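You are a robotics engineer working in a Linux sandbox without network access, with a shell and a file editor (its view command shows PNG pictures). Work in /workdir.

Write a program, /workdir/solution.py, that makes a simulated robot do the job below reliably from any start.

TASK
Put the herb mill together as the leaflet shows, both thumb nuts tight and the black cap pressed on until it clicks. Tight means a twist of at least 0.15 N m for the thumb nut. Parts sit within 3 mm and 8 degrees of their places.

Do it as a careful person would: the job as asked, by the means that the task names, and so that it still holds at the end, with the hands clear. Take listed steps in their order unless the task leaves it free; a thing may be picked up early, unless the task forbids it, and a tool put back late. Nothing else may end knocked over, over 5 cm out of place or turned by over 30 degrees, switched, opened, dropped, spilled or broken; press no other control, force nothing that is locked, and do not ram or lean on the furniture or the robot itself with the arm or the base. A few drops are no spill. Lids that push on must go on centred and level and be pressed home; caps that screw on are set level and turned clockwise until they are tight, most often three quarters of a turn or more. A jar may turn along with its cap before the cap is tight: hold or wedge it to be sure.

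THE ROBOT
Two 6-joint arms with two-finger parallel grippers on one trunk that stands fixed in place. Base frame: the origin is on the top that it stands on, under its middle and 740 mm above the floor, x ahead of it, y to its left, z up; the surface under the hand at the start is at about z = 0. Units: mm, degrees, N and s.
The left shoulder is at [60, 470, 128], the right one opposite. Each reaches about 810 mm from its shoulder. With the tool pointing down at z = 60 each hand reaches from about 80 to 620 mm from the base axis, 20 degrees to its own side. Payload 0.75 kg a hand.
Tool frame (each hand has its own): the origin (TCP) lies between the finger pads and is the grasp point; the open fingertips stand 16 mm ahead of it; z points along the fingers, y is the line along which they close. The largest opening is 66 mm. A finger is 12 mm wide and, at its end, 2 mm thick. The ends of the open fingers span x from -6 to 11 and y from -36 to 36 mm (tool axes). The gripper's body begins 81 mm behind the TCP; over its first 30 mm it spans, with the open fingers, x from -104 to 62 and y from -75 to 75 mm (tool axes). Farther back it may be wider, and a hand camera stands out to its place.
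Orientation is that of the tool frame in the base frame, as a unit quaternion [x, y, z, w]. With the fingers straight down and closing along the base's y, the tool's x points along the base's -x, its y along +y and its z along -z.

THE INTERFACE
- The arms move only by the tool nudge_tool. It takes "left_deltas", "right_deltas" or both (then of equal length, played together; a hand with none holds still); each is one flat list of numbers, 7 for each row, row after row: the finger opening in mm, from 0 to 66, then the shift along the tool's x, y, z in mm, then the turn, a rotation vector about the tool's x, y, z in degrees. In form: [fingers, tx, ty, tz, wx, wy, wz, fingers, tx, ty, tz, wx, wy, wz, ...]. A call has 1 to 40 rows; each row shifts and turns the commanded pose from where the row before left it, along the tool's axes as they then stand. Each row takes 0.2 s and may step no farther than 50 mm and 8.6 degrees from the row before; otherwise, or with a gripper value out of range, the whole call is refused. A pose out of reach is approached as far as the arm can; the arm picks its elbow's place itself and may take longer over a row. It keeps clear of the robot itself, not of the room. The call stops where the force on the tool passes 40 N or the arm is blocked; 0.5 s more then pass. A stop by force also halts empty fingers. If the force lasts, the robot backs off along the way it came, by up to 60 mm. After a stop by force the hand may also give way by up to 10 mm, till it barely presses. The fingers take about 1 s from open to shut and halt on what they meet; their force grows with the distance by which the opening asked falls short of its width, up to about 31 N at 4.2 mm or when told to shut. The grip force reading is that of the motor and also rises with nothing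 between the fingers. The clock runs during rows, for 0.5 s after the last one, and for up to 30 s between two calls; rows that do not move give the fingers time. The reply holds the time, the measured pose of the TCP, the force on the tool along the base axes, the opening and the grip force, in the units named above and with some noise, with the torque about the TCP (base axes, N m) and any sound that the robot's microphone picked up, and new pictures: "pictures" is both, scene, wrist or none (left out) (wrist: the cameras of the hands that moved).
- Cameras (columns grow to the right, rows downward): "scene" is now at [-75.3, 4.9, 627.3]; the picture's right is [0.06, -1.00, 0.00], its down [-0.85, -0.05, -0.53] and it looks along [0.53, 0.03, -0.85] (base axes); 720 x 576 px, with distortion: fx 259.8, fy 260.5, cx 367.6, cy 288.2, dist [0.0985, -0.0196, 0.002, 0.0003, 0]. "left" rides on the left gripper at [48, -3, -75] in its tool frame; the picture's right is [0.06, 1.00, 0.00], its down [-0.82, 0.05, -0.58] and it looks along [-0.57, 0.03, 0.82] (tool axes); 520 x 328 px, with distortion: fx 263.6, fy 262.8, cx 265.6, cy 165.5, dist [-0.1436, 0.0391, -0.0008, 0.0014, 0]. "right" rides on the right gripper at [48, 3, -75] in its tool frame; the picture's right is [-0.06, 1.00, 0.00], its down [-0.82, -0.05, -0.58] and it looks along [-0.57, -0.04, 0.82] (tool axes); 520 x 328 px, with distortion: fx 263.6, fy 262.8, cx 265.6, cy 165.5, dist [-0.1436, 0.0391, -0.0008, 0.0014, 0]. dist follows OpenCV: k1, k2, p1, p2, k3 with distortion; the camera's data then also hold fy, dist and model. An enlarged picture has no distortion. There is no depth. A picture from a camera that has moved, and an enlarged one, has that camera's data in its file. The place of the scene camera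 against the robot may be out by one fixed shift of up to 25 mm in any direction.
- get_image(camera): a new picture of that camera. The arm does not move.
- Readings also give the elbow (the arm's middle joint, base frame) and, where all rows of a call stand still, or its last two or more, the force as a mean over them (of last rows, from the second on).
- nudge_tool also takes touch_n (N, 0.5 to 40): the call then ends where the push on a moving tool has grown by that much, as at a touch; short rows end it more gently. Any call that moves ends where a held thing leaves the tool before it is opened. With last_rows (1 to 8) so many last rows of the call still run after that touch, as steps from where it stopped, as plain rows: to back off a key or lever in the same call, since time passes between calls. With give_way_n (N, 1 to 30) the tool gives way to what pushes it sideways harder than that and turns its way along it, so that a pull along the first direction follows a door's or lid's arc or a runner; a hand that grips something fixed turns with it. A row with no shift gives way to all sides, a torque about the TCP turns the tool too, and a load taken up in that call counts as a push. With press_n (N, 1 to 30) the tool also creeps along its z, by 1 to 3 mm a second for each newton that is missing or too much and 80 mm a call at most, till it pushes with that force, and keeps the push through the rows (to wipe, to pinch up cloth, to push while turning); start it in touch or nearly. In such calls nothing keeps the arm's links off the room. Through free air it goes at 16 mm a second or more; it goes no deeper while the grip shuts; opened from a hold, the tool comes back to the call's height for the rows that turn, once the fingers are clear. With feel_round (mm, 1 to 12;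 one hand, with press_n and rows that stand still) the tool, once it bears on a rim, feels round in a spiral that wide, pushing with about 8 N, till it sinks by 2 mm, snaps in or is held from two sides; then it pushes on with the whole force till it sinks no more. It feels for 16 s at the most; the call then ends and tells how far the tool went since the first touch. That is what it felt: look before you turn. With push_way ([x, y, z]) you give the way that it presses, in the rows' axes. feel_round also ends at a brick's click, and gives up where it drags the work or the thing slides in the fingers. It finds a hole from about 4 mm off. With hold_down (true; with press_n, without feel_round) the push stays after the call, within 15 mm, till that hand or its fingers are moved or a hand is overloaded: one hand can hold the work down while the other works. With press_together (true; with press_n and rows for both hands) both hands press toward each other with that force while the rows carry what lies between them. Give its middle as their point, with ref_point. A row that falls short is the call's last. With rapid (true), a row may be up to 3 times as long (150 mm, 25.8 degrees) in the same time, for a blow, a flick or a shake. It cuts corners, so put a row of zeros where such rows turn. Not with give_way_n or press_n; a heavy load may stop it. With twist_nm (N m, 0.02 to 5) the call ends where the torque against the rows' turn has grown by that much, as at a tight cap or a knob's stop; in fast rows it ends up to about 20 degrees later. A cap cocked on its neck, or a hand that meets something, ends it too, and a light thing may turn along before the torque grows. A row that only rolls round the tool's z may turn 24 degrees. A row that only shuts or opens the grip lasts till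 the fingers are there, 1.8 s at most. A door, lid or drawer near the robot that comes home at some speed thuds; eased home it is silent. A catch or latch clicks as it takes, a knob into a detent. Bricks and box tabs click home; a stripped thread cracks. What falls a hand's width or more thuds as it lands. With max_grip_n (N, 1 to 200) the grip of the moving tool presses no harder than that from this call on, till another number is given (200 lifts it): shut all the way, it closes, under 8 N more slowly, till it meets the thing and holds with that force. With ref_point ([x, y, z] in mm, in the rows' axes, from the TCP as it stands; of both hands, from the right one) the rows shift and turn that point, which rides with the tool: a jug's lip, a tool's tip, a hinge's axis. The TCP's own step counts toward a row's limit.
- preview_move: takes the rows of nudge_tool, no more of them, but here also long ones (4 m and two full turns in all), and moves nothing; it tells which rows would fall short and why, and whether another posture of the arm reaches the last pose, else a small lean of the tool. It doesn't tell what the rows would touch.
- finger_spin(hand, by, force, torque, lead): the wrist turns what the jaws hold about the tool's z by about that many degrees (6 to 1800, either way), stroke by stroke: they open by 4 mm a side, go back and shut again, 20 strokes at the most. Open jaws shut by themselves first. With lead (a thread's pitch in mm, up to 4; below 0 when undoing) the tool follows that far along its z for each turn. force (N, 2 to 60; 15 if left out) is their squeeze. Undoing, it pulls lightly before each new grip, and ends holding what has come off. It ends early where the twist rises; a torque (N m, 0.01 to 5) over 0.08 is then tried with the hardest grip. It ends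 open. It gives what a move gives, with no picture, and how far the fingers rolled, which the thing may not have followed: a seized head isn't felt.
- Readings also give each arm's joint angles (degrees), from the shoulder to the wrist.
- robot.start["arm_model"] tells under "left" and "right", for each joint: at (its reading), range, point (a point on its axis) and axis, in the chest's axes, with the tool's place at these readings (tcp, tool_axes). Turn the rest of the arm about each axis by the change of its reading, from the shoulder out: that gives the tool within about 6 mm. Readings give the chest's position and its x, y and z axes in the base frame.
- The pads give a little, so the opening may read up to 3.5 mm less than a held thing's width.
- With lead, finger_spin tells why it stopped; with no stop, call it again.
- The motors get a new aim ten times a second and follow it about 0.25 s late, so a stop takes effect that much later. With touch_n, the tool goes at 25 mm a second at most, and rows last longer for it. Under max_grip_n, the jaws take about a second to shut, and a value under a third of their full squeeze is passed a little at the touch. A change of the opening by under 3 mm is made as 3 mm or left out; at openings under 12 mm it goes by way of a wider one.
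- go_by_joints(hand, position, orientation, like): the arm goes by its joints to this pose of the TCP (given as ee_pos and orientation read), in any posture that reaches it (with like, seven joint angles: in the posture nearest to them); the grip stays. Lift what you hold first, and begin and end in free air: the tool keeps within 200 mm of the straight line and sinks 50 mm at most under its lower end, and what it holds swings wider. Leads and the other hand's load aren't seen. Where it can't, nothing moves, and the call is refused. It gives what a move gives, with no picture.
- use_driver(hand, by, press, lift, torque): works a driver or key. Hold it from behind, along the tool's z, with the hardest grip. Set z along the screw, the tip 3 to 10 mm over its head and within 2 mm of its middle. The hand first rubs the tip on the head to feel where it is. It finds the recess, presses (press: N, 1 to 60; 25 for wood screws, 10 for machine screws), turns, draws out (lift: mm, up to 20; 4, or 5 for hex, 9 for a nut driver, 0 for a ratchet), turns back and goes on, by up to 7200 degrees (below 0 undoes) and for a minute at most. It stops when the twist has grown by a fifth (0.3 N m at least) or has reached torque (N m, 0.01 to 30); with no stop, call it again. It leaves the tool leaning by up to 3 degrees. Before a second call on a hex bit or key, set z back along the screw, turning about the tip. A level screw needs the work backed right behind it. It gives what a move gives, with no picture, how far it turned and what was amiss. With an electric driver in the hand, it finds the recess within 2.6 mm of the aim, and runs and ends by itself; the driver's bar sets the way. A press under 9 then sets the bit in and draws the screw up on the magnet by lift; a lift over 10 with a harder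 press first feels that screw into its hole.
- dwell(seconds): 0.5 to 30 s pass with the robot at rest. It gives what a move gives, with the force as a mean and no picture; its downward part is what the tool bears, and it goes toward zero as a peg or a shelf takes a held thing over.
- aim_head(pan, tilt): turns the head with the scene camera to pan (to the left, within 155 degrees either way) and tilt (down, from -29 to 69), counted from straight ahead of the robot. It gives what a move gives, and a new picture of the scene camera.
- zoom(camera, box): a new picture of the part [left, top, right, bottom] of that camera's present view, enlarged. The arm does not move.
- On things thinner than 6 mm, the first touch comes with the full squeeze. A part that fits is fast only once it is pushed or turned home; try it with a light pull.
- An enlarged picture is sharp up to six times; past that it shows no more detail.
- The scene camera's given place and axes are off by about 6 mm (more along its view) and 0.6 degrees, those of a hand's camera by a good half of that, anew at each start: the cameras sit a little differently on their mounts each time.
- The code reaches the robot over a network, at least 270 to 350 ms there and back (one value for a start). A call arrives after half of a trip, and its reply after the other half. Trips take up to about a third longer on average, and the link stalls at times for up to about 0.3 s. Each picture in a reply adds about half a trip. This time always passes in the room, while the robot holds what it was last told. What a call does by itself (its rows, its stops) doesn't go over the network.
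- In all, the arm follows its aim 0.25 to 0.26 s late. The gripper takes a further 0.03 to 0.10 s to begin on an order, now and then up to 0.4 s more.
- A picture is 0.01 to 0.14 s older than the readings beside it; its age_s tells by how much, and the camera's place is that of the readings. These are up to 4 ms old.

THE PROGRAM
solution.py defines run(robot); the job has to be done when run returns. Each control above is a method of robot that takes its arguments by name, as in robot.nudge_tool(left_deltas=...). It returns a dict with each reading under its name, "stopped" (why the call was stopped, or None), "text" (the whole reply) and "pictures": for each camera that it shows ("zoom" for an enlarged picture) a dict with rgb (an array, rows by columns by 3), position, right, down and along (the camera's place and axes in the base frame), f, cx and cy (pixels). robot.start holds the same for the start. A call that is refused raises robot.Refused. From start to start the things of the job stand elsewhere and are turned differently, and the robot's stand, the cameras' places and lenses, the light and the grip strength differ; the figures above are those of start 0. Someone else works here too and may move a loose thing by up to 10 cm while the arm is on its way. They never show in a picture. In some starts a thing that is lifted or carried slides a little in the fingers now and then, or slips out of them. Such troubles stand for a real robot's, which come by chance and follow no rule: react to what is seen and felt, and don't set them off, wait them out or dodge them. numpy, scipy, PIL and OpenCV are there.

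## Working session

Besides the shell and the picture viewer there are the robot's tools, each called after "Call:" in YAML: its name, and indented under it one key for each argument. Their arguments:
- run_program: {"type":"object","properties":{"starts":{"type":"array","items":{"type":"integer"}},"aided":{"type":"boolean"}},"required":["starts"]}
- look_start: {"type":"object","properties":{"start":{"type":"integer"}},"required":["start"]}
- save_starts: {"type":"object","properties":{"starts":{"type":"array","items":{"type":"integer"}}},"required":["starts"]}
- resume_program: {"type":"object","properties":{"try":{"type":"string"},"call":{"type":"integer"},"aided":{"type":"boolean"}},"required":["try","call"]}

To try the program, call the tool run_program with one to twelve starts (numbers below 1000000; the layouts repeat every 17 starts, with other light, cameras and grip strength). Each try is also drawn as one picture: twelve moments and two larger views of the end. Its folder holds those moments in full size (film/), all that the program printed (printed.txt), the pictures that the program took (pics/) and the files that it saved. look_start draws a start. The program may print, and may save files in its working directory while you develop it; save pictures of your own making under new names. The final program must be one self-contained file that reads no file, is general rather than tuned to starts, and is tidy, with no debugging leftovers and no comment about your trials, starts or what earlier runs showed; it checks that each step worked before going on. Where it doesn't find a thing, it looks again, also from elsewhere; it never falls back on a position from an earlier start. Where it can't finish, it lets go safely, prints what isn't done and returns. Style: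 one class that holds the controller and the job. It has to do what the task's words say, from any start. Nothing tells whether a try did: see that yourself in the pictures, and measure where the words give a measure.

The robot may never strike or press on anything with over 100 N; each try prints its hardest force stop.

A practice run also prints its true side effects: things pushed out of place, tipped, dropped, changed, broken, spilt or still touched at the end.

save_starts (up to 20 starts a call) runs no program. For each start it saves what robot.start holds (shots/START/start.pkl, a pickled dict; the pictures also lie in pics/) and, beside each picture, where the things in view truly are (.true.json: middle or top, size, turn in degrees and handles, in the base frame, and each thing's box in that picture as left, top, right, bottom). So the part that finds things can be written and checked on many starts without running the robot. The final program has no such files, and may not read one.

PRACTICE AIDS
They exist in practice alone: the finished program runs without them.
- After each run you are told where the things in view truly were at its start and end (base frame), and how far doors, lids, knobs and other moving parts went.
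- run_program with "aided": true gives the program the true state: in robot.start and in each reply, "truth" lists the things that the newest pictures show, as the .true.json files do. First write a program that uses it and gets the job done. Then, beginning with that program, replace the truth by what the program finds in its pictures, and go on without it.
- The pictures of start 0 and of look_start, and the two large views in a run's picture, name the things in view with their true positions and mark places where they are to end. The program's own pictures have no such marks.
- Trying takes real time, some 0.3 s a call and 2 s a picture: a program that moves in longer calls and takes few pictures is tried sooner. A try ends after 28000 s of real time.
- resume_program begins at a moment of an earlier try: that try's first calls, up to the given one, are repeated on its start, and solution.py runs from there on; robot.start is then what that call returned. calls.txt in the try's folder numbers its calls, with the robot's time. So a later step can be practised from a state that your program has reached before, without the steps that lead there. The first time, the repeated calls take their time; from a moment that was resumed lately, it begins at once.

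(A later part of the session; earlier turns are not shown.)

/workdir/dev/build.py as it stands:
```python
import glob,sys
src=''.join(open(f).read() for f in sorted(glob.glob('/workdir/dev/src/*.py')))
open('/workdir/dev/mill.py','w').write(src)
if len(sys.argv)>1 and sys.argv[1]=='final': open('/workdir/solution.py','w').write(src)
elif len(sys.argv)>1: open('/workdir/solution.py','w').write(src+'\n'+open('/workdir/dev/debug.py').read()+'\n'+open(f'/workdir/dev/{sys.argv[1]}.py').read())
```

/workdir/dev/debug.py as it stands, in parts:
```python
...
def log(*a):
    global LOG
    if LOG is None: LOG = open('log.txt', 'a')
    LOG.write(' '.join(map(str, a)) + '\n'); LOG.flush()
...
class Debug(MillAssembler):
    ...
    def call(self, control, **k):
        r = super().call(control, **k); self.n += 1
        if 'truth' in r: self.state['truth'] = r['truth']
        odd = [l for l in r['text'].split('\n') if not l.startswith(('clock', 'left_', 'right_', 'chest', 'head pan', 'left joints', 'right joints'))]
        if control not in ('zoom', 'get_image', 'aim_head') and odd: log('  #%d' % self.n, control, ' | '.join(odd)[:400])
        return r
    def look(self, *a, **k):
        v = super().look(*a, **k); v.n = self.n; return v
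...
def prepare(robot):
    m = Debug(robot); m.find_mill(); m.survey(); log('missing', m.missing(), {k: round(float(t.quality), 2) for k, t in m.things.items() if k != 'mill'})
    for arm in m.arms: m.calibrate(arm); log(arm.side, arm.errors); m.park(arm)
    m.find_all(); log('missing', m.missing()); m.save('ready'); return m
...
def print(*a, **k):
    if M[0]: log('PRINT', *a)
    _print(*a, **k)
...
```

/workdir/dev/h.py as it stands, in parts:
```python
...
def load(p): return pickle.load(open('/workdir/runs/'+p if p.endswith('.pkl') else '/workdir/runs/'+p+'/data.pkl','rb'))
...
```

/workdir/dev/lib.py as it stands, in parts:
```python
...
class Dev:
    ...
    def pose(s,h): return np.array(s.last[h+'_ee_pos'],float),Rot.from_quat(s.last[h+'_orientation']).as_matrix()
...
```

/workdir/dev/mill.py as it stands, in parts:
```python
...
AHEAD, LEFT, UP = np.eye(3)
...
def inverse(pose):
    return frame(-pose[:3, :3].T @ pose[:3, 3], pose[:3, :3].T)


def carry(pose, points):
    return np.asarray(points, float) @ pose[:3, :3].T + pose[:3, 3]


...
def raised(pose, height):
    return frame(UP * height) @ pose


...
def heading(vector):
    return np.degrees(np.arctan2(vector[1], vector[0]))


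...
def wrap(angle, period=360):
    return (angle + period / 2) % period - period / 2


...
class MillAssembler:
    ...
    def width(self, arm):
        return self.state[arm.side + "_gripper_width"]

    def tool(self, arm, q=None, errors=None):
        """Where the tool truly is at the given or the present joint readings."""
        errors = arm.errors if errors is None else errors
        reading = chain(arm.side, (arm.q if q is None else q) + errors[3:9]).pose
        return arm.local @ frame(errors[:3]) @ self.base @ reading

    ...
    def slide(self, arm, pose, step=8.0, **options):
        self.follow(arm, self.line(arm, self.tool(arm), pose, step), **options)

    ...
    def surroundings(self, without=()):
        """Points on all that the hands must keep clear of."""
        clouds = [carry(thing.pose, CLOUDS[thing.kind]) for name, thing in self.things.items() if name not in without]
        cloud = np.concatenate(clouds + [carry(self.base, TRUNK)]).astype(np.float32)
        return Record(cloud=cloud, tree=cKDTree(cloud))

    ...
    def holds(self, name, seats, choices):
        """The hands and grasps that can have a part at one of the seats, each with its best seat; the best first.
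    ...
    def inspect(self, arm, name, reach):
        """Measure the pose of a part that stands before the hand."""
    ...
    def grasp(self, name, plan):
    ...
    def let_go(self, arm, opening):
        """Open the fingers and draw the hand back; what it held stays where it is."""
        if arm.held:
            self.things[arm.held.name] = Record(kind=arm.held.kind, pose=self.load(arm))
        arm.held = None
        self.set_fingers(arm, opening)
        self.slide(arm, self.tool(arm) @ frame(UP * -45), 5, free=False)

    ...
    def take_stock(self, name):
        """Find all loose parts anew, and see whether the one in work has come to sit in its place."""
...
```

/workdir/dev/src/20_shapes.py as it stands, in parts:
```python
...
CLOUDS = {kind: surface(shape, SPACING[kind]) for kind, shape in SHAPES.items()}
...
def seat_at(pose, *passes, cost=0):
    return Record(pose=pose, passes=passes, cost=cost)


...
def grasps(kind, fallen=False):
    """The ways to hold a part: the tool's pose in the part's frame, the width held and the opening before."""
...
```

```bash
cd /workdir/runs; for s in 0 12 16 11; do echo "== $s"; grep -v "stops so far" 043_start$s/log.txt | awk '/checkpoint collar/{p=1} p' | head -32 | cut -c1-240; done
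```

```text
== 0
=== checkpoint collar call 433 clock 1122.6 cpu 139
PLAN crank right cost 5.6 lean 24 to [  0.   0. 149.] w 17.5 [array([ 64.,  14., 120., -13.,  68., 163.]), array([ 58.,  28.,  65.,   7.,  64., -17.])]
 #436 inspect crank q 0.83/0.81 [-134.6 -279.7    0.5] t0.3 y105.5 | true [-134. -276.    0.] t0 y106
 #438 inspect crank q 0.80/0.80 [-134.5 -280.     0.3] t0.5 y105.7 | true [-134. -276.    0.] t0 y106
 #442 settle t1142 tool [-134.1 -274.5   18.3] F [-0.6 -0.6  0.1] Mz 0.01 w 32.0 lag [ 0.1 -0.8  0.6 -0.2 -0.1  0.2]
 #445 regard crank q 0.74/0.78 [-134.7 -280.5   24.3] t0.3 y106.7 | true [-134. -277.   24.] t0 y107
 #445 regard crank q 0.76/0.78 [-134.6 -280.5   24.3] t0.5 y106.8 | true [-134. -277.   24.] t0 y107
 #448 orient q 0.83 [ 1.83 -0.15 -0.33  0.09  0.26  0.33]
 #449 bring t1161 [ -0.9   1.9 171.9] t0.2 y-89.7 F [4.9 7.7 2.2] Mz 0.07 w 16.0 lag [ 0.2 -2.7  1.1  0.1 -0.6  0.2]
 #450 orient q 0.82 [ 0.49 -0.35 -0.13  0.12  0.07  0.19]
 #451 regard crank q 0.41/0.75 [ -0.9   1.1 170.5] t0.6 y-89.3 | true [ -2.   0. 171.] t1 y-84
 #451 regard crank q 0.46/0.83 [ -1.9  -2.4 172.2] t13.9 y-89.0 | true [ -2.   0. 171.] t1 y-84
PRINT Attempt 1 at the crank failed: the crank does not show in the fingers.
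=== checkpoint trouble451 call 451 clock 1160.6 cpu 144
 #453 regard crank q 0.39/0.75 [  0.2   2.2 195.3] t0.9 y-89.1 | true [ -1.   1. 196.] t1 y-84
 #453 regard crank q 0.35/0.74 [  1.1   6.3 193.4] t7.7 y-90.2 | true [ -1.   1. 196.] t1 y-84
PRINT While putting a part back, the crank does not show in the fingers.
  #454 nudge_tool heard: thud
 #455 let_go t1171 tool [ -6.6 -18.  256.4] F [ 0.   0.1 -2.4] Mz 0.01 w 31.2 lag [-0.2 -2.8  0.6  0.1 -0.8  0.4]
 #463 orient q 0.80 [ 0.92 -1.31  1.66  0.1   0.13  0.02]
 #463 search_mill crank q 0.38/0.98 [  1.5   0.8 151.8] t2.4 y-46.8 | true [-70. -26.  -1.] t9 y148
 #463 search_mill crank q 0.36/0.96 [  3.    1.9 150.6] t1.7 y-48.4 | true [-70. -26.  -1.] t9 y148
 #463 search_mill crank q 0.34/0.99 [  0.1   1.1 153.5] t1.7 y-48.0 | true [-70. -26.  -1.] t9 y148
 #463 search_mill crank q 0.29/1.00 [  3.1  -1.5 162.8] t0.3 y64.1 | true [-70. -26.  -1.] t9 y148
 #463 search_mill crank q 0.31/1.00 [ -3.2  -3.  169.7] t1.7 y64.5 | true [-70. -26.  -1.] t9 y148
 #463 search_mill crank q 0.30/1.00 [  1.7  -1.5 164.3] t1.0 y64.0 | true [-70. -26.  -1.] t9 y148
STOCK {'box': '[-167.8  153.     0. ] t0.2 y-131.8', 'spindle rest': '[  68.9 -159.7    0. ] t0.1 y-0.1', 'cap': '[ 92.8 -72.7  -0. ] t0.0 y-0.0', 'crank': '[171.1  54.6  64.1] t79.4 y-2.1'} missing []
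=== checkpoint stock466 call 466 clock 1217.7 cpu 192
PRINT Attempt 2 at the crank failed: no hand can bring the crank to its place.
=== checkpoint trouble466 call 466 clock 1217.7 cpu 210
 #474 orient q 0.80 [ 0.92 -1.29  1.66  0.1   0.13  0.02]
 #474 search_mill crank q 0.37/0.98 [  1.5   1.1 151.9] t2.2 y-47.5 | true [-70. -26.  -1.] t9 y148
== 12
=== checkpoint collar call 413 clock 1054.5 cpu 86
PLAN crank right cost 9.6 lean 16 to [  0.   0. 149.] w 17.5 [array([ 73.,  45.,  62., -13.,  80., 119.]), array([ 58.,  36.,  50.,   6.,  79., -16.])]
 #417 inspect crank q 0.92/0.70 [-96.7 -21.3   0.3] t0.1 y153.9 | true [-97. -20.   0.] t0 y154
 #419 inspect crank q 0.89/0.72 [-96.5 -21.5   0. ] t0.1 y154.0 | true [-97. -20.   0.] t0 y154
 #422 settle t1080 tool [-99.  -19.   17.8] F [ 0.   2.9 -0.4] Mz 0.00 w 31.9 lag [-0.  -1.3 -1.   0.2  0.3 -0.1]
PRINT Attempt 1 at the crank failed: the crank slipped out of the fingers.
=== checkpoint trouble424 call 424 clock 1084.0 cpu 90
 #426 let_go t1088 tool [-107.8   -5.    97.1] F [ 0.9 -0.3 -2.8] Mz -0.01 w 0.0 lag [ 0.3 -1.  -0.7  0.   0.2 -0.5]
STOCK {'box': '[-103.6  141.7   -0.3] t0.2 y-103.3', 'spindle rest': '[  69.  -159.7    0. ] t0.1 y89.9', 'cap': '[ -45.5 -468.5   -0. ] t0.0 y-0.0', 'crank': '[-95.8 -18.6   0. ] t0.0 y156.3'} missing []
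=== checkpoint stock435 call 435 clock 1097.1 cpu 126
PLAN crank right cost 9.5 lean 16 to [  0.   0. 149.] w 17.5 [array([ 73.,  44.,  63., -13.,  80., 117.]), array([ 58.,  36.,  50.,   6.,  79., -16.])]
 #438 inspect crank q 0.91/0.78 [-95.8 -20.2   0.1] t0.1 y156.2 | true [-96. -18.   0.] t0 y156
 #440 inspect crank q 0.89/0.74 [-95.5 -20.    0.3] t0.1 y156.3 | true [-96. -18.   0.] t0 y156
 #448 settle t1153 tool [-98.4 -18.5  18.1] F [ 0.3  2.1 -3. ] Mz -0.04 w 31.0 lag [ 0.  -2.1 -0.8 -0.4 -0.1 -0.1]
 #451 regard crank q 0.43/0.67 [-95.6 -18.8  24.5] t0.8 y156.4 | true [-96. -17.  25.] t0 y171
 #451 regard crank q 0.32/0.65 [-90.9 -22.5  20.7] t10.9 y155.5 | true [-96. -17.  25.] t0 y171
PRINT Attempt 2 at the crank failed: the crank does not show in the fingers.
=== checkpoint trouble451 call 451 clock 1157.4 cpu 130
 #453 regard crank q 0.41/0.67 [-95.9 -19.4  49.8] t0.4 y156.5 | true [-96. -18.  50.] t0 y171
 #453 regard crank q 0.32/0.65 [-92.  -22.3  46.8] t10.1 y156.5 | true [-96. -18.  50.] t0 y171
PRINT While putting a part back, the crank does not show in the fingers.
 #455 let_go t1166 tool [-106.4   -9.9  113.6] F [-1.9 -6.7 -1.4] Mz -0.04 w 31.3 lag [ 0.3 -0.7 -0.8  0.1 -0.1 -0.5]
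 #464 orient q 0.81 [ 0.55  2.78  1.53 -0.21  0.09 -0.08]
 #464 search_mill crank q 0.42/0.97 [ -1.4  -0.3 150.4] t2.2 y78.1 | true [-64. -25.   0.] t10 y171
 #464 search_mill crank q 0.43/0.97 [ -1.6   1.7 151.9] t2.7 y78.8 | true [-64. -25.   0.] t10 y171
 #464 search_mill crank q 0.41/0.96 [ -0.3   1.8 150.4] t2.3 y79.0 | true [-64. -25.   0.] t10 y171
 #464 search_mill crank q 0.39/1.00 [ -1.3   1.2 165.8] t1.1 y64.8 | true [-64. -25.   0.] t10 y171
 #464 search_mill crank q 0.41/1.00 [  0.1   1.1 163.9] t1.1 y64.3 | true [-64. -25.   0.] t10 y171
 #464 search_mill crank q 0.39/1.00 [ -2.9   1.2 167.1] t2.4 y65.4 | true [-64. -25.   0.] t10 y171
STOCK {'box': '[-103.5  141.7   -0.5] t0.3 y-103.3', 'spindle rest': '[  69.  -159.7    0. ] t0.1 y89.9', 'cap': '[ -45.4 -468.5   -0. ] t0.0 y-0.0', 'crank': '[-62.7 -25.9   7. ] t0.0 y164.8'} missing []
=== checkpoint stock483 call 483 clock 1306.8 cpu 229
PRINT Attempt 3 at the crank failed: no hand can bring the crank to its place.
== 16
=== checkpoint collar call 453 clock 1095.8 cpu 75
PLAN crank left cost 2.8 lean 24 to [  0.   0. 149.] w 17.5 [array([ 36.,  42.,  70.,  25.,  60., 110.]), array([ 48.,  25.,  69.,  21.,  75., 120.])]
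 #457 inspect crank q 0.81/0.58 [116.8  49.7   0.9] t0.1 y-82.0 | true [117.  47.   0.] t0 y-82
 #459 inspect crank q 0.78/0.50 [116.7  49.6   0.9] t0.1 y-80.9 | true [117.  47.   0.] t0 y-82
 #461 settle t1118 tool [117.2  54.5  19.3] F [ 1.9 -1.  -2.7] Mz 0.02 w 31.6 lag [ 0.2 -2.1 -0.7  0.4 -0.4 -0. ]
 #464 regard crank q 0.46/0.48 [117.5  48.1  25.1] t0.2 y-81.0 | true [118.  46.  25.] t0 y-65
 #464 regard crank q 0.43/0.62 [117.7  50.2  23.7] t9.8 y-79.6 | true [118.  46.  25.] t0 y-65
PRINT Attempt 1 at the crank failed: the crank does not show in the fingers.
=== checkpoint trouble464 call 464 clock 1121.7 cpu 79
 #466 regard crank q 0.45/0.48 [117.8  47.7  50.5] t0.3 y-81.0 | true [118.  45.  50.] t0 y-65
 #466 regard crank q 0.39/0.67 [118.1  50.   47.5] t11.3 y-79.5 | true [118.  45.  50.] t0 y-65
PRINT While putting a part back, the crank does not show in the fingers.
 #468 let_go t1130 tool [119.6  69.2 113.5] F [-0.6 -0.6 -3.2] Mz -0.03 w 31.1 lag [-0.1 -2.  -1.1  0.   0.   0.4]
 #477 orient q 0.76 [-0.78  2.37 -0.01 -0.18 -0.06 -0.06]
 #477 search_mill crank q 0.28/0.88 [  3.6   2.  170.7] t0.4 y64.9 | true [118.  45.   0.] t0 y-65
 #477 search_mill crank q 0.29/0.88 [  3.6   1.6 171. ] t0.6 y64.6 | true [118.  45.   0.] t0 y-65
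 #477 search_mill crank q 0.34/0.77 [  3.5  -3.7 170.7] t1.0 y-46.8 | true [118.  45.   0.] t0 y-65
 #477 search_mill crank q 0.27/0.89 [  2.8   3.6 159.1] t2.0 y-47.5 | true [118.  45.   0.] t0 y-65
 #477 search_mill crank q 0.27/0.89 [ -0.3   3.7 162.1] t2.0 y-47.3 | true [118.  45.   0.] t0 y-65
 #477 search_mill crank q 0.27/0.85 [  3.5   2.3 170.8] t2.9 y-55.6 | true [118.  45.   0.] t0 y-65
STOCK {'box': '[102.2 146.4  -0.1] t0.2 y4.7', 'spindle rest': '[  69.  -159.7    0. ] t0.1 y89.8', 'cap': '[-120.5  -39.6   -0. ] t0.0 y0.0', 'crank': '[118.2  45.2   0.1] t0.1 y-65.2'} missing []
=== checkpoint stock480 call 480 clock 1178.8 cpu 135
PLAN crank left cost 2.7 lean 24 to [  0.   0. 149.] w 17.5 [array([ 38.,  39.,  76.,  21.,  52., 127.]), array([ 48.,  25.,  69.,  21.,  75., 120.])]
 #483 inspect crank q 0.84/0.59 [117.9  47.6   0.9] t0.1 y-64.5 | true [118.  45.   0.] t0 y-65
 #485 inspect crank q 0.79/0.52 [117.2  48.1   0.9] t0.2 y-65.6 | true [118.  45.   0.] t0 y-65
 #487 settle t1212 tool [117.1  53.4  19.8] F [-5.1  3.8  0.4] Mz 0.02 w 31.1 lag [-0.1 -0.3 -0.8  0.4 -0.4 -0.1]
 #490 regard crank q 0.47/0.47 [117.1  46.6  23.7] t0.3 y-65.7 | true [118.  44.  24.] t1 y-50
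 #490 regard crank q 0.33/0.65 [116.6  49.1  19.8] t14.6 y-64.4 | true [118.  44.  24.] t1 y-50
PRINT Attempt 2 at the crank failed: the crank does not show in the fingers.
=== checkpoint trouble490 call 490 clock 1216.2 cpu 138
 #492 regard crank q 0.49/0.47 [115.5  46.4  47.5] t0.6 y-66.0 | true [116.  44.  47.] t1 y-50
 #492 regard crank q 0.31/0.63 [114.9  48.8  44. ] t13.8 y-64.9 | true [116.  44.  47.] t1 y-50
== 11
=== checkpoint collar call 421 clock 1077.4 cpu 72
PLAN crank right cost 4.6 lean 16 to [  0.   0. 149.] w 17.5 [array([  65.,   -9.,  148.,   21.,   48., -123.]), array([63., 28., 63.,  4., 72., -7.])]
 #424 inspect crank q 0.77/0.74 [-207.4 -307.4    0.5] t0.1 y13.8 | true [-207. -305.    0.] t0 y14
 #426 inspect crank q 0.79/0.75 [-207.6 -307.4    0.5] t0.4 y14.1 | true [-207. -305.    0.] t0 y14
 #427 settle t1098 tool [-204.3 -306.6   18.5] F [0.4 0.3 1.8] Mz -0.01 w 31.7 lag [-0.3 -0.5  0.2  0.3  0.5 -0.4]
 #430 regard crank q 0.91/0.73 [-208.1 -308.6   24.7] t0.6 y13.8 | true [-207. -307.   24.] t0 y13
 #430 regard crank q 0.91/0.72 [-208.  -308.6   24.8] t0.8 y13.7 | true [-207. -307.   24.] t0 y13
 #432 orient q 0.85 [ 0.16  2.36 -0.08 -0.49 -0.02  0.02]
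 #433 bring t1113 [  1.1  -1.4 174.8] t0.2 y-90.0 F [4.3 7.9 1.5] Mz -0.05 w 16.8 lag [-0.1 -2.4  0.4  0.5 -0.5 -0.3]
 #434 orient q 0.85 [-0.19  0.43 -0.05 -0.1   0.04 -0.06]
 #435 regard crank q 0.83/0.72 [  0.6  -2.2 175.4] t0.6 y-89.3 | true [  1.  -5. 172.] t2 y-88
 #435 regard crank q 0.69/0.72 [  0.2  -3.  175.9] t0.6 y-89.2 | true [  1.  -5. 172.] t2 y-88
 #437 settle t1118 [ -0.   -0.2 172.5] t0.7 y-89.3 F [0.5 0.7 0.3] Mz 0.02 w 16.8 lag [-0.4 -0.7  0.   0.5 -0.1 -0. ]
 #438 descend t1120 [ -0.8  -0.5 160.1] t0.6 y-89.3 F [0.1 0.3 1.2] Mz -0.02 w 16.8 lag [-0.4 -0.5 -0.4  0.4  0.5  0. ]
 #439 bring t1122 [  1.   -1.1 163.5] t0.2 y-90.4 F [5.  7.1 1.5] Mz 0.04 w 16.8 lag [-0.1 -2.4  0.3  0.3 -0.1 -0.1]
 #440 orient q 0.82 [ 0.25 -0.67  0.44  0.02  0.01  0.04]
 #441 regard crank q 0.80/0.72 [  1.1  -1.7 164. ] t0.1 y-90.1 | true [  1.  -4. 161.] t2 y-89
 #441 regard crank q 0.82/0.72 [  1.2  -1.4 163.8] t0.3 y-89.9 | true [  1.  -4. 161.] t2 y-89
 #448 settle t1132 [ -0.1  -0.3 162.6] t0.4 y-90.0 F [-1.5 -4.1 -2.3] Mz 0.01 w 16.8 lag [-0.4 -1.5 -0.5  0.3  0.1 -0. ]
 #449 descend t1135 [ -0.5   0.1 160. ] t0.7 y-90.0 F [-1.9 -4.9  2.8] Mz -0.05 w 16.8 lag [-0.4 -0.4  0.1  0.2 -0.  -0.1]
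 #451 bear t1141 [  0.1  -0.5 150.1] t0.5 y-90.3 F [-0.1  0.8  0.5] Mz 0.02 w 16.3 lag [-0.4 -1.6 -0.3  0.2 -0.3 -0.1]
 #452 bring t1143 [ -0.1  -1.6 150. ] t0.1 y-89.9 F [3.6 9.9 4.2] Mz -0.04 w 16.3 lag [-0.6 -1.5  0.   0.2  0.4 -0.1]
 #455 let_go t1149 tool [ -0.5 -19.3 211.2] F [ 0.4  0.8 -2. ] Mz 0.00 w 31.4 lag [-0.3 -1.8 -1.3  0.1  0.3  0.3]
 #456 orient q 0.83 [-1.34  0.3   0.   -0.   -0.28  0.01]
 #456 confirm crank q 0.64/0.72 [  0.9  -0.4 149.4] t3.6 y-87.6 | true [  0.  -5. 140.] t9 y-85
 #456 confirm crank q 0.63/0.71 [  1.1  -0.2 149.6] t5.2 y-87.7 | true [  0.  -5. 140.] t9 y-85
 #456 confirm crank q 0.92/0.72 [ -0.1  -0.1 151.7] t9.1 y-84.9 | true [  0.  -5. 140.] t9 y-85
PRINT Attempt 1 at the crank failed: the crank does not sit in its place.
=== checkpoint trouble456 call 456 clock 1148.6 cpu 80
 #464 orient q 0.76 [-0.45  3.32  1.08 -0.26  0.01 -0.08]
 #464 confirm crank q 0.81/0.97 [  0.   -1.1 152.1] t7.4 y-86.6 | true [  0.  -5. 140.] t9 y-85
 #464 confirm crank q 0.53/0.97 [  0.2  -0.6 152.9] t9.6 y-90.6 | true [  0.  -5. 140.] t9 y-85
```

```bash
cd /workdir/dev; cat h.py; cat > t30.py <<'E'
from h import *
import pickle,glob
for run,tag in (('043_start0','451'),('043_start0','449'),('043_start12','trouble451'),('043_start16','trouble464'),('043_start16','trouble490'),('043_start11','433')):
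    try: d=pickle.load(open(f'/workdir/runs/{run}/st/{tag}.pkl','rb'))
    except Exception as e: print(run,tag,e); continue
    for a in d['arms']:
        if a.held:
            g=a.held.grasp.pose; p=inverse(a.held.pose)
            print(run,tag,'closing dir',round(heading(g[:3,1])),'finger dir',g[:3,2].round(2),'tip',carry(g,UP*16).round(1),'actual tip',carry(p,UP*16).round(1))
E
python3 t30.py; cd ../runs; sed -n '443,446p' 043_start0/calls.txt | cut -c1-300; grep -n "crank" -A6 040_start3/log.txt | head -5; grep -l "PLAN crank" */log.txt
```

```text
# offline helper: from h import *
import sys; sys.path.insert(0,'/workdir/dev')
exec(open('/workdir/dev/mill.py').read()); exec(open('/workdir/dev/debug.py').read())
from mont import mont
def load(p): return pickle.load(open('/workdir/runs/'+p if p.endswith('.pkl') else '/workdir/runs/'+p+'/data.pkl','rb'))
import glob
class Fake:
    Refused=Exception
def offline(layout):
    """a controller with true things, no robot"""
    D=load(glob.glob('/workdir/runs/01[89]_start%d'%layout)[0].split('/')[-1]); r=Fake(); r.start=pickle.load(open('/workdir/shots/%d/start.pkl'%layout,'rb'))
    m=MillAssembler(r); m.base=frame(np.r_[-mill_xy(D['base']),0]); m.things=dict(mill=Record(kind='mill',pose=HOME),**true_things(D['truth0'],D['base']))
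    m.things.setdefault('spindle rest',Record(kind='rest',pose=frame([70,-160,0]))); m.things.setdefault('leaflet',Record(kind='leaflet',pose=frame([287,0,0])))
    for a in m.arms: a.q=PARKED.copy()
    return m
043_start0 451 [Errno 2] No such file or directory: '/workdir/runs/043_start0/st/451.pkl'
043_start0 449 closing dir -105 finger dir [-0.39  0.11 -0.91] tip [-1.5  0.4  3.9] actual tip [-0.8  0.3  3.5]
043_start12 trouble451 closing dir -105 finger dir [-0.27  0.07 -0.96] tip [-1.2  0.3  3.2] actual tip [-0.8  0.2  3.9]
043_start16 trouble464 closing dir -105 finger dir [ 0.39 -0.11 -0.91] tip [ 1.5 -0.4  3.9] actual tip [ 2.1 -0.5  5.1]
043_start16 trouble490 closing dir -105 finger dir [ 0.39 -0.11 -0.91] tip [ 1.5 -0.4  3.9] actual tip [ 1.2 -0.3  4.2]
043_start11 433 closing dir -105 finger dir [-0.27  0.07 -0.96] tip [-1.2  0.3  3.2] actual tip [-1.2  0.3  2.5]
443 1143.4 s nudge_tool
444 1146.0 s nudge_tool
445 1146.5 s zoom
446 1155.9 s nudge_tool
035_start3/log.txt
043_start0/log.txt
043_start11/log.txt
043_start12/log.txt
043_start16/log.txt
```

```bash
cd /workdir/dev; python3 - <<'E'
import re
s=open('debug.py').read()
s=s.replace("'left joints', 'right joints'))]","'left joints', 'right joints', 'stops so far'))]")
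open('debug.py','w').write(s)
E
grep "stops so far" ../runs/043_start12/log.txt | head -2
cat > x10.py <<'E'
def run(robot):
    m=prepare(robot)
    try:
        name='crank'
        for closing in (90,75,60,120,0,105,45,30):
            room=m.surroundings([name]); pose=m.things[name].pose
            ch=[g for g in grasps('crank') if abs(wrap(heading(g.pose[:3,1])-closing,180))<3]
            hs=m.holds(name,[seat_at(pose)],ch)
            if not hs: log('no grasp',closing,len(ch)); continue
            plan=hs[0]; arm=plan.arm
            try:
                m.grasp(name,plan); v=m.look(arm,carry(m.load(arm),CLOUDS['crank']),7)
                log('CLOSING',closing,'tip z %.1f'%carry(plan.grasp.pose,UP*16)[2],'width',m.width(arm),'yaw before %.1f'%heading(pose[:3,0])); m.truth('crank')
                t=m.tool(arm); m.slide(arm,raised(t,25),4,free=False); v=m.look(arm,carry(m.load(arm),CLOUDS['crank']),7); log('  lifted',m.width(arm)); m.truth('crank')
                m.slide(arm,raised(t,-2),4,free=False); m.let_go(arm,plan.grasp.opening); m.inspect(arm,name,18)
            except Trouble as e:
                log('TROUBLE',e); m.take_stock(name)
    except Exception: log(traceback.format_exc()); print('EXC')
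E
python3 build.py x10
```

```text
  #176 nudge_tool stops so far: 1, the hardest at 40 N | stopped in row 9 (right hand): the force on the tool passed its limit at 40 N (the readings are from after the stop); the commanded pose is now the measured one
  #177 go_by_joints stops so far: 1, the hardest at 40 N
```

Call:
run_program:
  starts: [16,0]
  aided: true

```text
start 16: the program ran to its end; ended at 253 s after 138 calls; force stops 0; side effects: none; picture: runs/044_start16/film.png
truly, at the start (base frame, mm): mill box middle [454.0, 177.0, 19.0], turned -85.0 degrees; burr spindle middle [495.0, -78.0, 58.0], turned -96.0 degrees; burr ring middle [305.0, 177.0, 10.0], turned 86.0 degrees; mill hopper middle [401.0, 292.0, 24.0], turned -18.0 degrees; hopper lid middle [295.0, 464.0, 8.0], turned 100.0 degrees; setting collar middle [332.0, -240.0, 5.0], turned -134.0 degrees; crank handle middle [471.0, 48.0, 17.0], turned -82.0 degrees; thumb nut middle [484.0, -197.0, 7.0], turned 6.0 degrees; thumb nut middle [435.0, -55.0, 7.0], turned 101.0 degrees; spindle cap middle [230.0, -10.0, 8.0], turned -139.0 degrees; spindle rest middle [420.0, -130.0, 11.0], turned -90.0 degrees; leaflet middle [639.0, 30.0, 133.0], turned -90.0 degrees
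truly, at the end (base frame, mm): mill box middle [454.0, 177.0, 19.0], turned -85.0 degrees; burr spindle middle [495.0, -78.0, 58.0], turned -96.0 degrees; burr ring middle [305.0, 177.0, 10.0], turned 86.0 degrees; mill hopper middle [401.0, 292.0, 24.0], turned -18.0 degrees; hopper lid middle [295.0, 464.0, 8.0], turned 100.0 degrees; setting collar middle [332.0, -240.0, 5.0], turned -134.0 degrees; crank handle middle [469.0, 41.0, 17.0], turned -94.0 degrees; thumb nut middle [484.0, -197.0, 7.0], turned 6.0 degrees; thumb nut middle [435.0, -55.0, 7.0], turned 101.0 degrees; spindle cap middle [230.0, -10.0, 8.0], turned -139.0 degrees; leaflet middle [639.0, 30.0, 133.0], turned -90.0 degrees; spindle rest middle [420.0, -130.0, 11.0], turned -90.0 degrees; leaflet middle [891.0, 30.0, 133.0], turned 90.0 degrees

start 0: the program ran to its end; ended at 265 s after 139 calls; force stops 0; side effects: none; picture: runs/044_start0/film.png
truly, at the start (base frame, mm): mill box middle [183.0, 183.0, 19.0], turned 138.0 degrees; burr spindle middle [199.0, 79.0, 58.0], turned 59.0 degrees; burr ring middle [225.0, -64.0, 10.0], turned 167.0 degrees; mill hopper middle [428.0, 297.0, 24.0], turned 131.0 degrees; hopper lid middle [269.0, 396.0, 8.0], turned 68.0 degrees; setting collar middle [192.0, -374.0, 5.0], turned 9.0 degrees; crank handle middle [208.0, -218.0, 17.0], turned 106.0 degrees; thumb nut middle [453.0, -339.0, 7.0], turned -11.0 degrees; thumb nut middle [442.0, -225.0, 7.0], turned -4.0 degrees; spindle cap middle [443.0, -42.0, 8.0], turned 48.0 degrees; spindle rest middle [420.0, -130.0, 11.0], turned -90.0 degrees; leaflet middle [627.0, 25.0, 133.0], turned -91.0 degrees
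truly, at the end (base frame, mm): mill box middle [183.0, 183.0, 19.0], turned 138.0 degrees; burr spindle middle [199.0, 79.0, 58.0], turned 59.0 degrees; burr ring middle [225.0, -64.0, 10.0], turned 167.0 degrees; mill hopper middle [428.0, 297.0, 24.0], turned 131.0 degrees; hopper lid middle [269.0, 396.0, 8.0], turned 68.0 degrees; setting collar middle [192.0, -374.0, 5.0], turned 9.0 degrees; crank handle middle [200.0, -216.0, 17.0], turned 108.0 degrees; thumb nut middle [453.0, -339.0, 7.0], turned -11.0 degrees; thumb nut middle [442.0, -225.0, 7.0], turned -4.0 degrees; spindle rest middle [420.0, -130.0, 11.0], turned -90.0 degrees
```

```bash
cd /workdir/runs; for s in 16 0; do grep "CLOSING\|truth\|lifted\|no grasp\|TROUBLE" 044_start$s/log.txt | cut -c1-200; done
```

```text
CLOSING 90 tip z 3.9 width 17.4 yaw before -80.7
   truth {'crank': '[116.89  46.21   0.  ] yaw -82 tilt 0'}
  lifted 17.4
   truth {'crank': '[115.89  47.21  19.  ] yaw -82 tilt 1'}
CLOSING 75 tip z 3.9 width 15.1 yaw before -82.2
   truth {'crank': '[117.53  45.74   0.  ] yaw -65 tilt 0'}
  lifted 15.1
   truth {'crank': '[116.53  44.74  22.  ] yaw -65 tilt 1'}
CLOSING 60 tip z 3.9 width 15.1 yaw before -64.5
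   truth {'crank': '[117.53  44.74   0.  ] yaw -65 tilt 0'}
  lifted 15.1
   truth {'crank': '[115.53  44.74  24.  ] yaw -65 tilt 1'}
CLOSING 120 tip z 2.4 width 15.1 yaw before -64.7
   truth {'crank': '[117.53  43.74   0.  ] yaw -65 tilt 1'}
  lifted 15.1
   truth {'crank': '[118.53  43.74  25.  ] yaw -65 tilt 1'}
no grasp 0 0
CLOSING 105 tip z 2.4 width 15.1 yaw before -65.3
   truth {'crank': '[119.39  42.14   0.  ] yaw -81 tilt 1'}
  lifted 15.1
   truth {'crank': '[120.39  41.14  23.  ] yaw -81 tilt 1'}
CLOSING 45 tip z 3.2 width 15.1 yaw before -80.9
   truth {'crank': '[121.06  40.43   0.  ] yaw -94 tilt 1'}
  lifted 15.1
   truth {'crank': '[120.06  41.43  21.  ] yaw -94 tilt 0'}
no grasp 30 17
CLOSING 90 tip z 3.9 width 17.2 yaw before 105.6
   truth {'crank': '[-133.87 -276.36    0.  ] yaw 106 tilt 0'}
  lifted 17.2
   truth {'crank': '[-133.87 -275.36   24.  ] yaw 106 tilt 0'}
CLOSING 75 tip z 3.9 width 16.8 yaw before 106.2
   truth {'crank': '[-133.87 -277.36    0.  ] yaw 106 tilt 0'}
  lifted 15.2
   truth {'crank': '[-133.81 -275.29   21.  ] yaw 121 tilt 3'}
CLOSING 60 tip z 3.9 width 15.2 yaw before 122.4
   truth {'crank': '[-133.37 -276.02    0.  ] yaw 122 tilt 0'}
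  lifted 15.2
   truth {'crank': '[-133.37 -276.02   25.  ] yaw 122 tilt 0'}
CLOSING 120 tip z 4.6 width 15.2 yaw before 123.2
   truth {'crank': '[-134.37 -277.02    0.  ] yaw 122 tilt 0'}
  lifted 15.2
   truth {'crank': '[-133.37 -276.02   26.  ] yaw 122 tilt 0'}
no grasp 0 0
CLOSING 105 tip z 4.6 width 15.2 yaw before 122.3
   truth {'crank': '[-135.88 -276.06    0.  ] yaw 108 tilt 2'}
  lifted 15.2
   truth {'crank': '[-135.88 -277.06   26.  ] yaw 108 tilt 2'}
no grasp 45 24
CLOSING 30 tip z 4.6 width 17.6 yaw before 108.2
   truth {'crank': '[-137.38 -277.21    0.  ] yaw 107 tilt 1'}
  lifted 17.6
   truth {'crank': '[-137.38 -277.21   25.  ] yaw 107 tilt 1'}
```

```bash
cd /workdir/runs; grep -v "stops so far" 043_start11/log.txt | awk '/checkpoint trouble456/{p=1} p' | cut -c1-230 | head -150
```

```text
=== checkpoint trouble456 call 456 clock 1148.6 cpu 80
 #464 orient q 0.76 [-0.45  3.32  1.08 -0.26  0.01 -0.08]
 #464 confirm crank q 0.81/0.97 [  0.   -1.1 152.1] t7.4 y-86.6 | true [  0.  -5. 140.] t9 y-85
 #464 confirm crank q 0.53/0.97 [  0.2  -0.6 152.9] t9.6 y-90.6 | true [  0.  -5. 140.] t9 y-85
 #464 confirm crank q 0.53/0.97 [  0.3  -0.4 153.1] t11.1 y-90.8 | true [  0.  -5. 140.] t9 y-85
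STOCK {'box': '[-219.7  232.7   -0.1] t0.2 y65.9', 'spindle rest': '[  69.1 -159.7    0.1] t0.1 y89.8', 'cap': '[ -12.4 -115.4   -0. ] t0.0 y-0.0', 'crank': '[  0.   -1.1 152.1] t7.4 y-86.6'} missing []
=== checkpoint stock464 call 464 clock 1155.0 cpu 84
PLAN crank left cost 2.2 lean 24 to [  0.   0. 149.] w 17.5 [array([ 56.,  25.,  68.,  15.,  81., 115.]), array([ 53.,  22.,  75.,  21.,  74., 106.])]
 #467 inspect crank q 0.87/0.77 [  0.1   0.8 151.1] t7.5 y-84.9 | true [  0.  -5. 140.] t9 y-85
 #469 inspect crank q 0.82/0.67 [  0.9  -0.  150.9] t7.5 y-84.8 | true [  0.  -5. 140.] t9 y-85
 #470 settle t1179 tool [  3.    2.5 169.3] F [0.5 0.  1.1] Mz -0.06 w 31.4 lag [ 0.3 -0.3 -0.3  0.4 -0.1  0.4]
 #473 regard crank q 0.86/0.72 [  0.7   1.2 179.3] t7.4 y-84.2 | true [  1.  -4. 169.] t9 y-84
 #473 regard crank q 0.81/0.75 [  0.6   1.1 178.5] t6.4 y-84.5 | true [  1.  -4. 169.] t9 y-84
 #475 orient q 0.96 [-0.    0.02  1.37 -0.5   0.07 -0.04]
 #476 bring t1189 [ -0.5  -0.2 171.6] t0.1 y-90.2 F [ 1.3 -2.1  1. ] Mz 0.03 w 15.1 lag [-0.4 -0.9 -0.7 -0.1  0.4 -0.1]
 #477 orient q 0.96 [-0.12  0.67  0.16 -0.13  0.05  0.02]
 #478 regard crank q 0.76/0.72 [ -0.7   0.4 172.1] t0.2 y-90.4 | true [ -0.  -2. 169.] t2 y-90
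 #478 regard crank q 0.75/0.72 [ -0.7   0.3 171.8] t0.6 y-90.6 | true [ -0.  -2. 169.] t2 y-90
 #478 settle t1189 [ -0.7   0.4 172.1] t0.2 y-90.4 F [ 1.3 -2.1  1. ] Mz 0.03 w 15.1 lag [-0.4 -0.9 -0.7 -0.1  0.4 -0.1]
 #479 descend t1193 [  0.1   2.4 159.4] t1.6 y-90.6 F [-1.5  1.2  0.1] Mz 0.01 w 15.1 lag [-0.3 -0.3 -0.7  0.1  0.2  0.1]
 #480 bring t1195 [  0.1   0.9 162. ] t0.4 y-90.0 F [ 3.3 -3.9 -0.1] Mz -0.06 w 15.1 lag [ 0.3 -1.8 -0.4  0.3 -0.2  0.3]
 #481 orient q 0.96 [-0.02 -0.47 -0.41  0.01 -0.09 -0.02]
 #482 regard crank q 0.79/0.72 [  0.3   0.4 161.4] t0.5 y-90.1 | true [  1.  -2. 158.] t3 y-90
 #482 regard crank q 0.79/0.71 [  0.2   0.4 161.4] t0.8 y-90.2 | true [  1.  -2. 158.] t3 y-90
 #489 settle t1205 [  0.3   0.6 163.1] t0.4 y-90.3 F [ 1.1 -0.2  0.1] Mz -0.04 w 15.1 lag [-0.  -1.  -0.9  0.6  0.5  0.1]
 #490 descend t1208 [ -0.7   0.2 152.1] t1.9 y-90.3 F [-0.7  2.5 -0.4] Mz -0.03 w 15.1 lag [-0.  -0.4 -0.7  0.1  0.4  0. ]
 #491 bring t1210 [ -0.8  -0.2 149.2] t0.4 y-89.9 F [ 3.6 -5.   3.2] Mz 0.04 w 15.1 lag [ 0.  -1.2 -0.   0.   0.2 -0.5]
 #494 let_go t1216 tool [  9.4  19.  209.4] F [-0.3 -0.6 -2.8] Mz -0.03 w 31.2 lag [-0.3 -1.8 -1.  -0.   0.1  0.3]
 #495 orient q 0.92 [ 0.05 -0.3   0.07  0.14  0.09  0.06]
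 #495 confirm crank q 0.86/0.78 [ -0.4  -0.4 149.4] t2.6 y-88.9 | true [ -1.  -4. 143.] t7 y-89
 #495 confirm crank q 0.84/0.79 [ -0.4   0.  150. ] t5.1 y-89.0 | true [ -1.  -4. 143.] t7 y-89
 #495 confirm crank q 0.84/0.79 [ -0.4   0.2 150.4] t5.8 y-89.0 | true [ -1.  -4. 143.] t7 y-89
=== checkpoint crank call 495 clock 1215.5 cpu 91
PLAN cap right cost 1.1 lean 32 to [  0.   0. 161.] w 17.5 [array([45., 27., 99., 38., 59., 74.]), array([ 56.,  24.,  71.,  26.,  64., 129.])]
 #499 inspect cap q 0.92/1.00 [ -11.3 -117.9   -1.4] t0.0 y-0.0 | true [ -12. -116.    0.] t0 y97
 #501 inspect cap q 0.92/1.00 [ -11.5 -117.6   -1.7] t0.0 y-0.0 | true [ -12. -116.    0.] t0 y97
 #504 settle t1241 tool [  -7.4 -122.1   16.8] F [ 1.5  1.5 -1.4] Mz 0.09 w 31.4 lag [-0.  -1.9 -0.5  0.2 -0.   0. ]
 #507 regard cap q 0.93/0.94 [ -11.2 -118.7   21.9] t0.1 y-0.3 | true [ -12. -116.   24.] t0 y97
 #507 regard cap q 0.92/0.94 [ -11.2 -118.6   21.8] t0.2 y-0.3 | true [ -12. -116.   24.] t0 y97
 #509 orient q 0.80 [-1.75  3.39  0.66 -0.4  -0.7  -0.44]
 #510 bring t1256 [ -0.2  -0.1 174.8] t0.5 y-30.1 F [4.  6.7 1.3] Mz -0.03 w 17.0 lag [-0.4 -1.9 -0.3  0.7  0.  -0.4]
 #511 orient q 0.87 [-0.31  0.84  0.72 -0.3  -0.09  0.04]
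 #512 regard cap q 0.92/0.94 [ -0.3   0.2 175.4] t0.5 y-30.1 | true [  0.   0. 175.] t0 y67
 #512 regard cap q 0.91/1.00 [ -0.4   0.5 175.4] t1.2 y-30.1 | true [  0.   0. 175.] t0 y67
 #519 settle t1266 [ -0.1  -0.4 171.3] t0.9 y-29.3 F [0.1 2.2 1.8] Mz -0.01 w 17.0 lag [-0.  -0.4 -1.1 -0.1  0.4  0.4]
 #520 descend t1269 [ -0.1  -1.6 162.8] t1.1 y-29.3 F [-2.7 -2.1  1.9] Mz 0.02 w 17.0 lag [-0.1 -0.2 -0.9  0.1  0.4  0.1]
  #522 nudge_tool heard: snap
 #525 let_go t1278 tool [  9.5 -29.5 216.9] F [-0.1 -0.5 -3.3] Mz 0.00 w 31.0 lag [-0.1 -2.2 -1.1 -0.1  0.   0.1]
 #526 orient q 0.87 [ 0.18  1.12 -0.13 -0.14  0.03  0.23]
 #526 confirm cap q 0.90/0.88 [ -0.2  -0.3 160.1] t1.6 y-30.0 | true [  0.  -2. 162.] t1 y68
=== checkpoint cap call 526 clock 1278.1 cpu 99
PLAN box left cost 28.5 lean 35 to [-150.  152.    0.] w 8.2 [array([ 69.,   8., 127.,  23.,  73.,  28.]), array([ 56.,  -9., 148.,  59.,  21.,  90.])]
 #530 inspect box q 0.89/0.74 [-217.1  235.6   -3. ] t0.3 y66.0 | true [-219.  233.    0.] t0 y66
 #532 inspect box q 0.86/0.67 [-217.2  236.2   -3.3] t0.4 y66.0 | true [-219.  233.    0.] t0 y66
 #533 settle t1300 tool [-224.1  204.3   40.7] F [ 1.7 -0.3  3.1] Mz 0.01 w 20.2 lag [ 0.3 -0.3 -0.1 -0.1  0.6 -0.3]
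 #536 regard box q 0.83/0.57 [-217.   236.1   21.4] t0.5 y65.6 | true [-219.  233.   25.] t0 y66
 #536 regard box q 0.83/0.57 [-217.   236.2   21.3] t0.6 y65.6 | true [-219.  233.   25.] t0 y66
 #538 regard box q 0.92/0.57 [-150.5  150.3   24.7] t0.4 y179.9 | true [-151.  146.   28.] t0 y180
 #538 regard box q 0.92/0.57 [-150.5  150.2   24.7] t0.5 y179.9 | true [-151.  146.   28.] t0 y180
 #539 bring t1315 [-149.9  151.1   -3.4] t0.1 y179.6 F [-0.3  0.1  1.6] Mz -0.03 w 7.0 lag [-0.4 -0.5 -0.1 -1.2  0.2  1.2]
 #541 let_go t1320 tool [-119.2  184.3   77. ] F [-1.  0. -3.] Mz 0.00 w 19.9 lag [-0.8 -0.7 -1.3 -0.6  0.7  0.5]
 #542 inspect box q 0.89/0.76 [-148.   151.4   -2.9] t0.3 y179.8 | true [-149.  146.    0.] t0 y180
PLAN box left cost 22.5 lean 28 to [-86.   0.   7.] w 8.2 [array([ 74.,  21., 103., -10.,  83., -17.]), array([ 71.,  13., 114.,  17.,  27., 144.])]
 #545 inspect box q 0.96/0.74 [-148.5  147.1   -3.2] t0.7 y179.6 | true [-149.  146.    0.] t0 y180
 #547 inspect box q 0.93/0.66 [-148.4  147.4   -3.1] t0.8 y179.5 | true [-149.  146.    0.] t0 y180
 #548 settle t1337 tool [-118.1  142.    41.6] F [-0.5 -0.6  2.3] Mz 0.08 w 19.9 lag [-0.4 -0.5 -0.2 -0.2  0.5 -0.5]
 #551 regard box q 0.90/0.58 [-146.1  147.9   21.5] t1.1 y179.4 | true [-147.  147.   24.] t0 y180
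 #551 regard box q 0.90/0.58 [-146.1  147.9   21.4] t1.0 y179.4 | true [-147.  147.   24.] t0 y180
 #554 orient q 0.56 [ 0.45 -1.83  1.01 -0.37  0.05 -0.25]
 #555 bring t1358 [-112.9   -0.9   14.6] t0.3 y-0.1 F [-1.3 -0.2  1.4] Mz 0.00 w 7.0 lag [-0.2 -0.6 -0.2 -0.3  0.3  0.2]
 #556 bring t1360 [-108.2   -0.8   11. ] t0.6 y-0.3 F [-1.3  3.2  0. ] Mz -0.02 w 7.0 lag [-0.4 -0.7 -1.   0.2  0.4 -0.1]
 #557 orient q 0.66 [-0.24  0.25  0.31 -0.08  0.09 -0.01]
 #558 regard box q 0.89/0.57 [-108.7   -1.    10.4] t0.6 y-0.4 | true [-108.   -2.   11.] t1 y0
 #558 regard box q 0.90/0.57 [-108.6   -1.    10.4] t0.6 y-0.3 | true [-108.   -2.   11.] t1 y0
 #562 settle t1366 [-109.6   -0.3    9.9] t1.1 y0.2 F [-0.3 -2.3 -1.6] Mz 0.01 w 7.0 lag [-0.2 -1.8 -0.9 -0.1  0.7 -0.1]
 #563 descend t1369 [-110.3    0.5    6. ] t1.0 y-0.4 F [-0.5  3.6  0.9] Mz -0.01 w 7.0 lag [-0.1 -0.5 -0.8 -0.5  0.5  0.8]
 #572 let_go t1382 tool [-117.1   26.3   94.8] F [ 1.7 -3.9 -1.2] Mz -0.02 w 19.9 lag [-0.5 -1.4 -0.5 -0.2  0.6  0.2]
 #576 orient q 0.00 [0. 0. 0. 0. 0. 0.]
 #578 settle t1406 tool [-155.9    3.6   37.6] F [-0.2  1.5  0.3] Mz 0.08 w 0.0 lag [-0.1 -0.8 -0.6 -0.8  0.7  0.8]
 #594 orient q 0.75 [ 0.01  5.13  0.43 -0.37  0.02 -0.17]
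 #594 confirm box q 0.39/0.30 [-14.   -0.1   7.1] t0.4 y0.2 | true [-59.   0.   8.] t0 y0
PRINT Attempt 1 at the box failed: the box does not sit in its place.
=== checkpoint trouble594 call 594 clock 1433.7 cpu 115
STOCK {'spindle rest': '[  69.1 -159.7    0.1] t0.1 y89.8', 'box': '[-14.   -0.1   7.1] t0.4 y0.2'} missing []
=== checkpoint stock600 call 600 clock 1433.7 cpu 117
 #603 orient q 0.69 [ 2.18 -0.58  0.78  0.34 -0.19 -0.03]
 #611 settle t1468 tool [-81.4  -1.2  48.4] F [ 1.4 -5.7 38.5] Mz 0.00 w 0.0 lag [-0.2  2.8  3.5  1.2  2.6 -1.5]
PRINT Attempt 2 at the box failed: the left arm was stopped: stopped in row 2 (left hand): the force on the tool passed its limit at 47 N (the readings are from after the stop); the commanded pose is now the measured one.
=== checkpoint trouble612 call 612 clock 1469.1 cpu 123
 #614 let_go t1474 tool [-97.2  44.5  56.1] F [ 1.7 -2.8 -1. ] Mz -0.02 w 0.0 lag [ 0.  -0.6  0.1  0.   0.2 -0.4]
STOCK {'spindle rest': '[  69.1 -159.8    0.1] t0.2 y89.8', 'box': '[-14.   -0.1   7.1] t0.4 y0.2'} missing []
=== checkpoint stock623 call 623 clock 1483.2 cpu 125
 #626 orient q 0.68 [ 2.4  -0.95 -0.45  0.25 -0.03  0.18]
 #634 settle t1514 tool [-80.8   4.4  40.8] F [ 3.   0.  12.1] Mz -0.01 w 0.0 lag [1.1 0.8 0.4 0.2 0.7 0.2]
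 #644 orient q 0.74 [ 0.01  5.16  0.44 -0.38  0.02 -0.17]
 #644 confirm box q 0.48/0.31 [-14.    0.    7.1] t0.7 y-0.4 | true [-70.   2.   6.] t2 y-4
PRINT Attempt 3 at the box failed: the box does not sit in its place.
=== checkpoint trouble644 call 644 clock 1533.6 cpu 134
STOCK {'spindle rest': '[  69.1 -159.7    0.1] t0.2 y89.8', 'box': '[-14.    0.    7.1] t0.7 y-0.4'} missing []
=== checkpoint stock650 call 650 clock 1533.6 cpu 137
 #653 orient q 0.70 [ 2.43 -1.2  -0.07  0.16 -0.06  0.05]
 #661 settle t1569 tool [-82.8   4.3  40. ] F [ 3.2 -4.5  1.8] Mz 0.10 w 0.0 lag [ 1.1 -0.8  0.5  0.5  0.  -0.8]
 #673 orient q 0.74 [-0.09  5.    0.47 -0.37  0.01 -0.16]
 #673 confirm box q 0.41/0.27 [-13.9  -0.1   7.6] t2.0 y1.2 | true [-72.   3.   8.] t0 y-5
PRINT Attempt 4 at the box failed: the box does not sit in its place.
=== checkpoint trouble673 call 673 clock 1591.0 cpu 145
STOCK {'spindle rest': '[  69.1 -159.8    0.2] t0.2 y89.8', 'box': '[-13.9  -0.1   7.6] t2.0 y1.2'} missing []
=== checkpoint stock679 call 679 clock 1591.0 cpu 148
 #682 orient q 0.68 [ 2.18  0.07  0.3   0.15 -0.32 -0.15]
 #687 settle t1621 tool [-82.1   5.2  39.3] F [ 2.  -4.8 -1. ] Mz 0.01 w 0.0 lag [ 0.8 -1.5  0.3 -0.6 -0.2  0.4]
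 #697 orient q 0.74 [-0.13  5.03  0.46 -0.37  0.01 -0.16]
 #697 confirm box q 0.43/0.30 [-14.   -0.2   7.5] t1.0 y0.7 | true [-72.   3.   8.] t0 y-5
PRINT Attempt 5 at the box failed: the box does not sit in its place.
=== checkpoint trouble697 call 697 clock 1640.8 cpu 156
STOCK {'spindle rest': '[  69.  -159.8    0.2] t0.3 y89.8', 'box': '[-14.   -0.2   7.5] t1.0 y0.7'} missing []
=== checkpoint stock703 call 703 clock 1640.8 cpu 158
 #706 orient q 0.69 [ 2.12 -0.1   0.5   0.21 -0.19 -0.08]
 #709 settle t1668 tool [-83.2   4.1  38.7] F [ 0.7  0.3 -0.6] Mz 0.06 w 0.0 lag [ 0.7 -1.  -0.6  0.1 -0.1 -0.1]
 #719 orient q 0.73 [-0.03  5.06  0.4  -0.37  0.01 -0.16]
 #719 confirm box q 0.42/0.28 [-14.   -0.1   7.3] t1.5 y0.9 | true [-74.   3.   8.] t0 y-5
PRINT Attempt 6 at the box failed: the box does not sit in its place.
PRINT Giving up: the box could not be fitted.
PRINT Not done: box.
```

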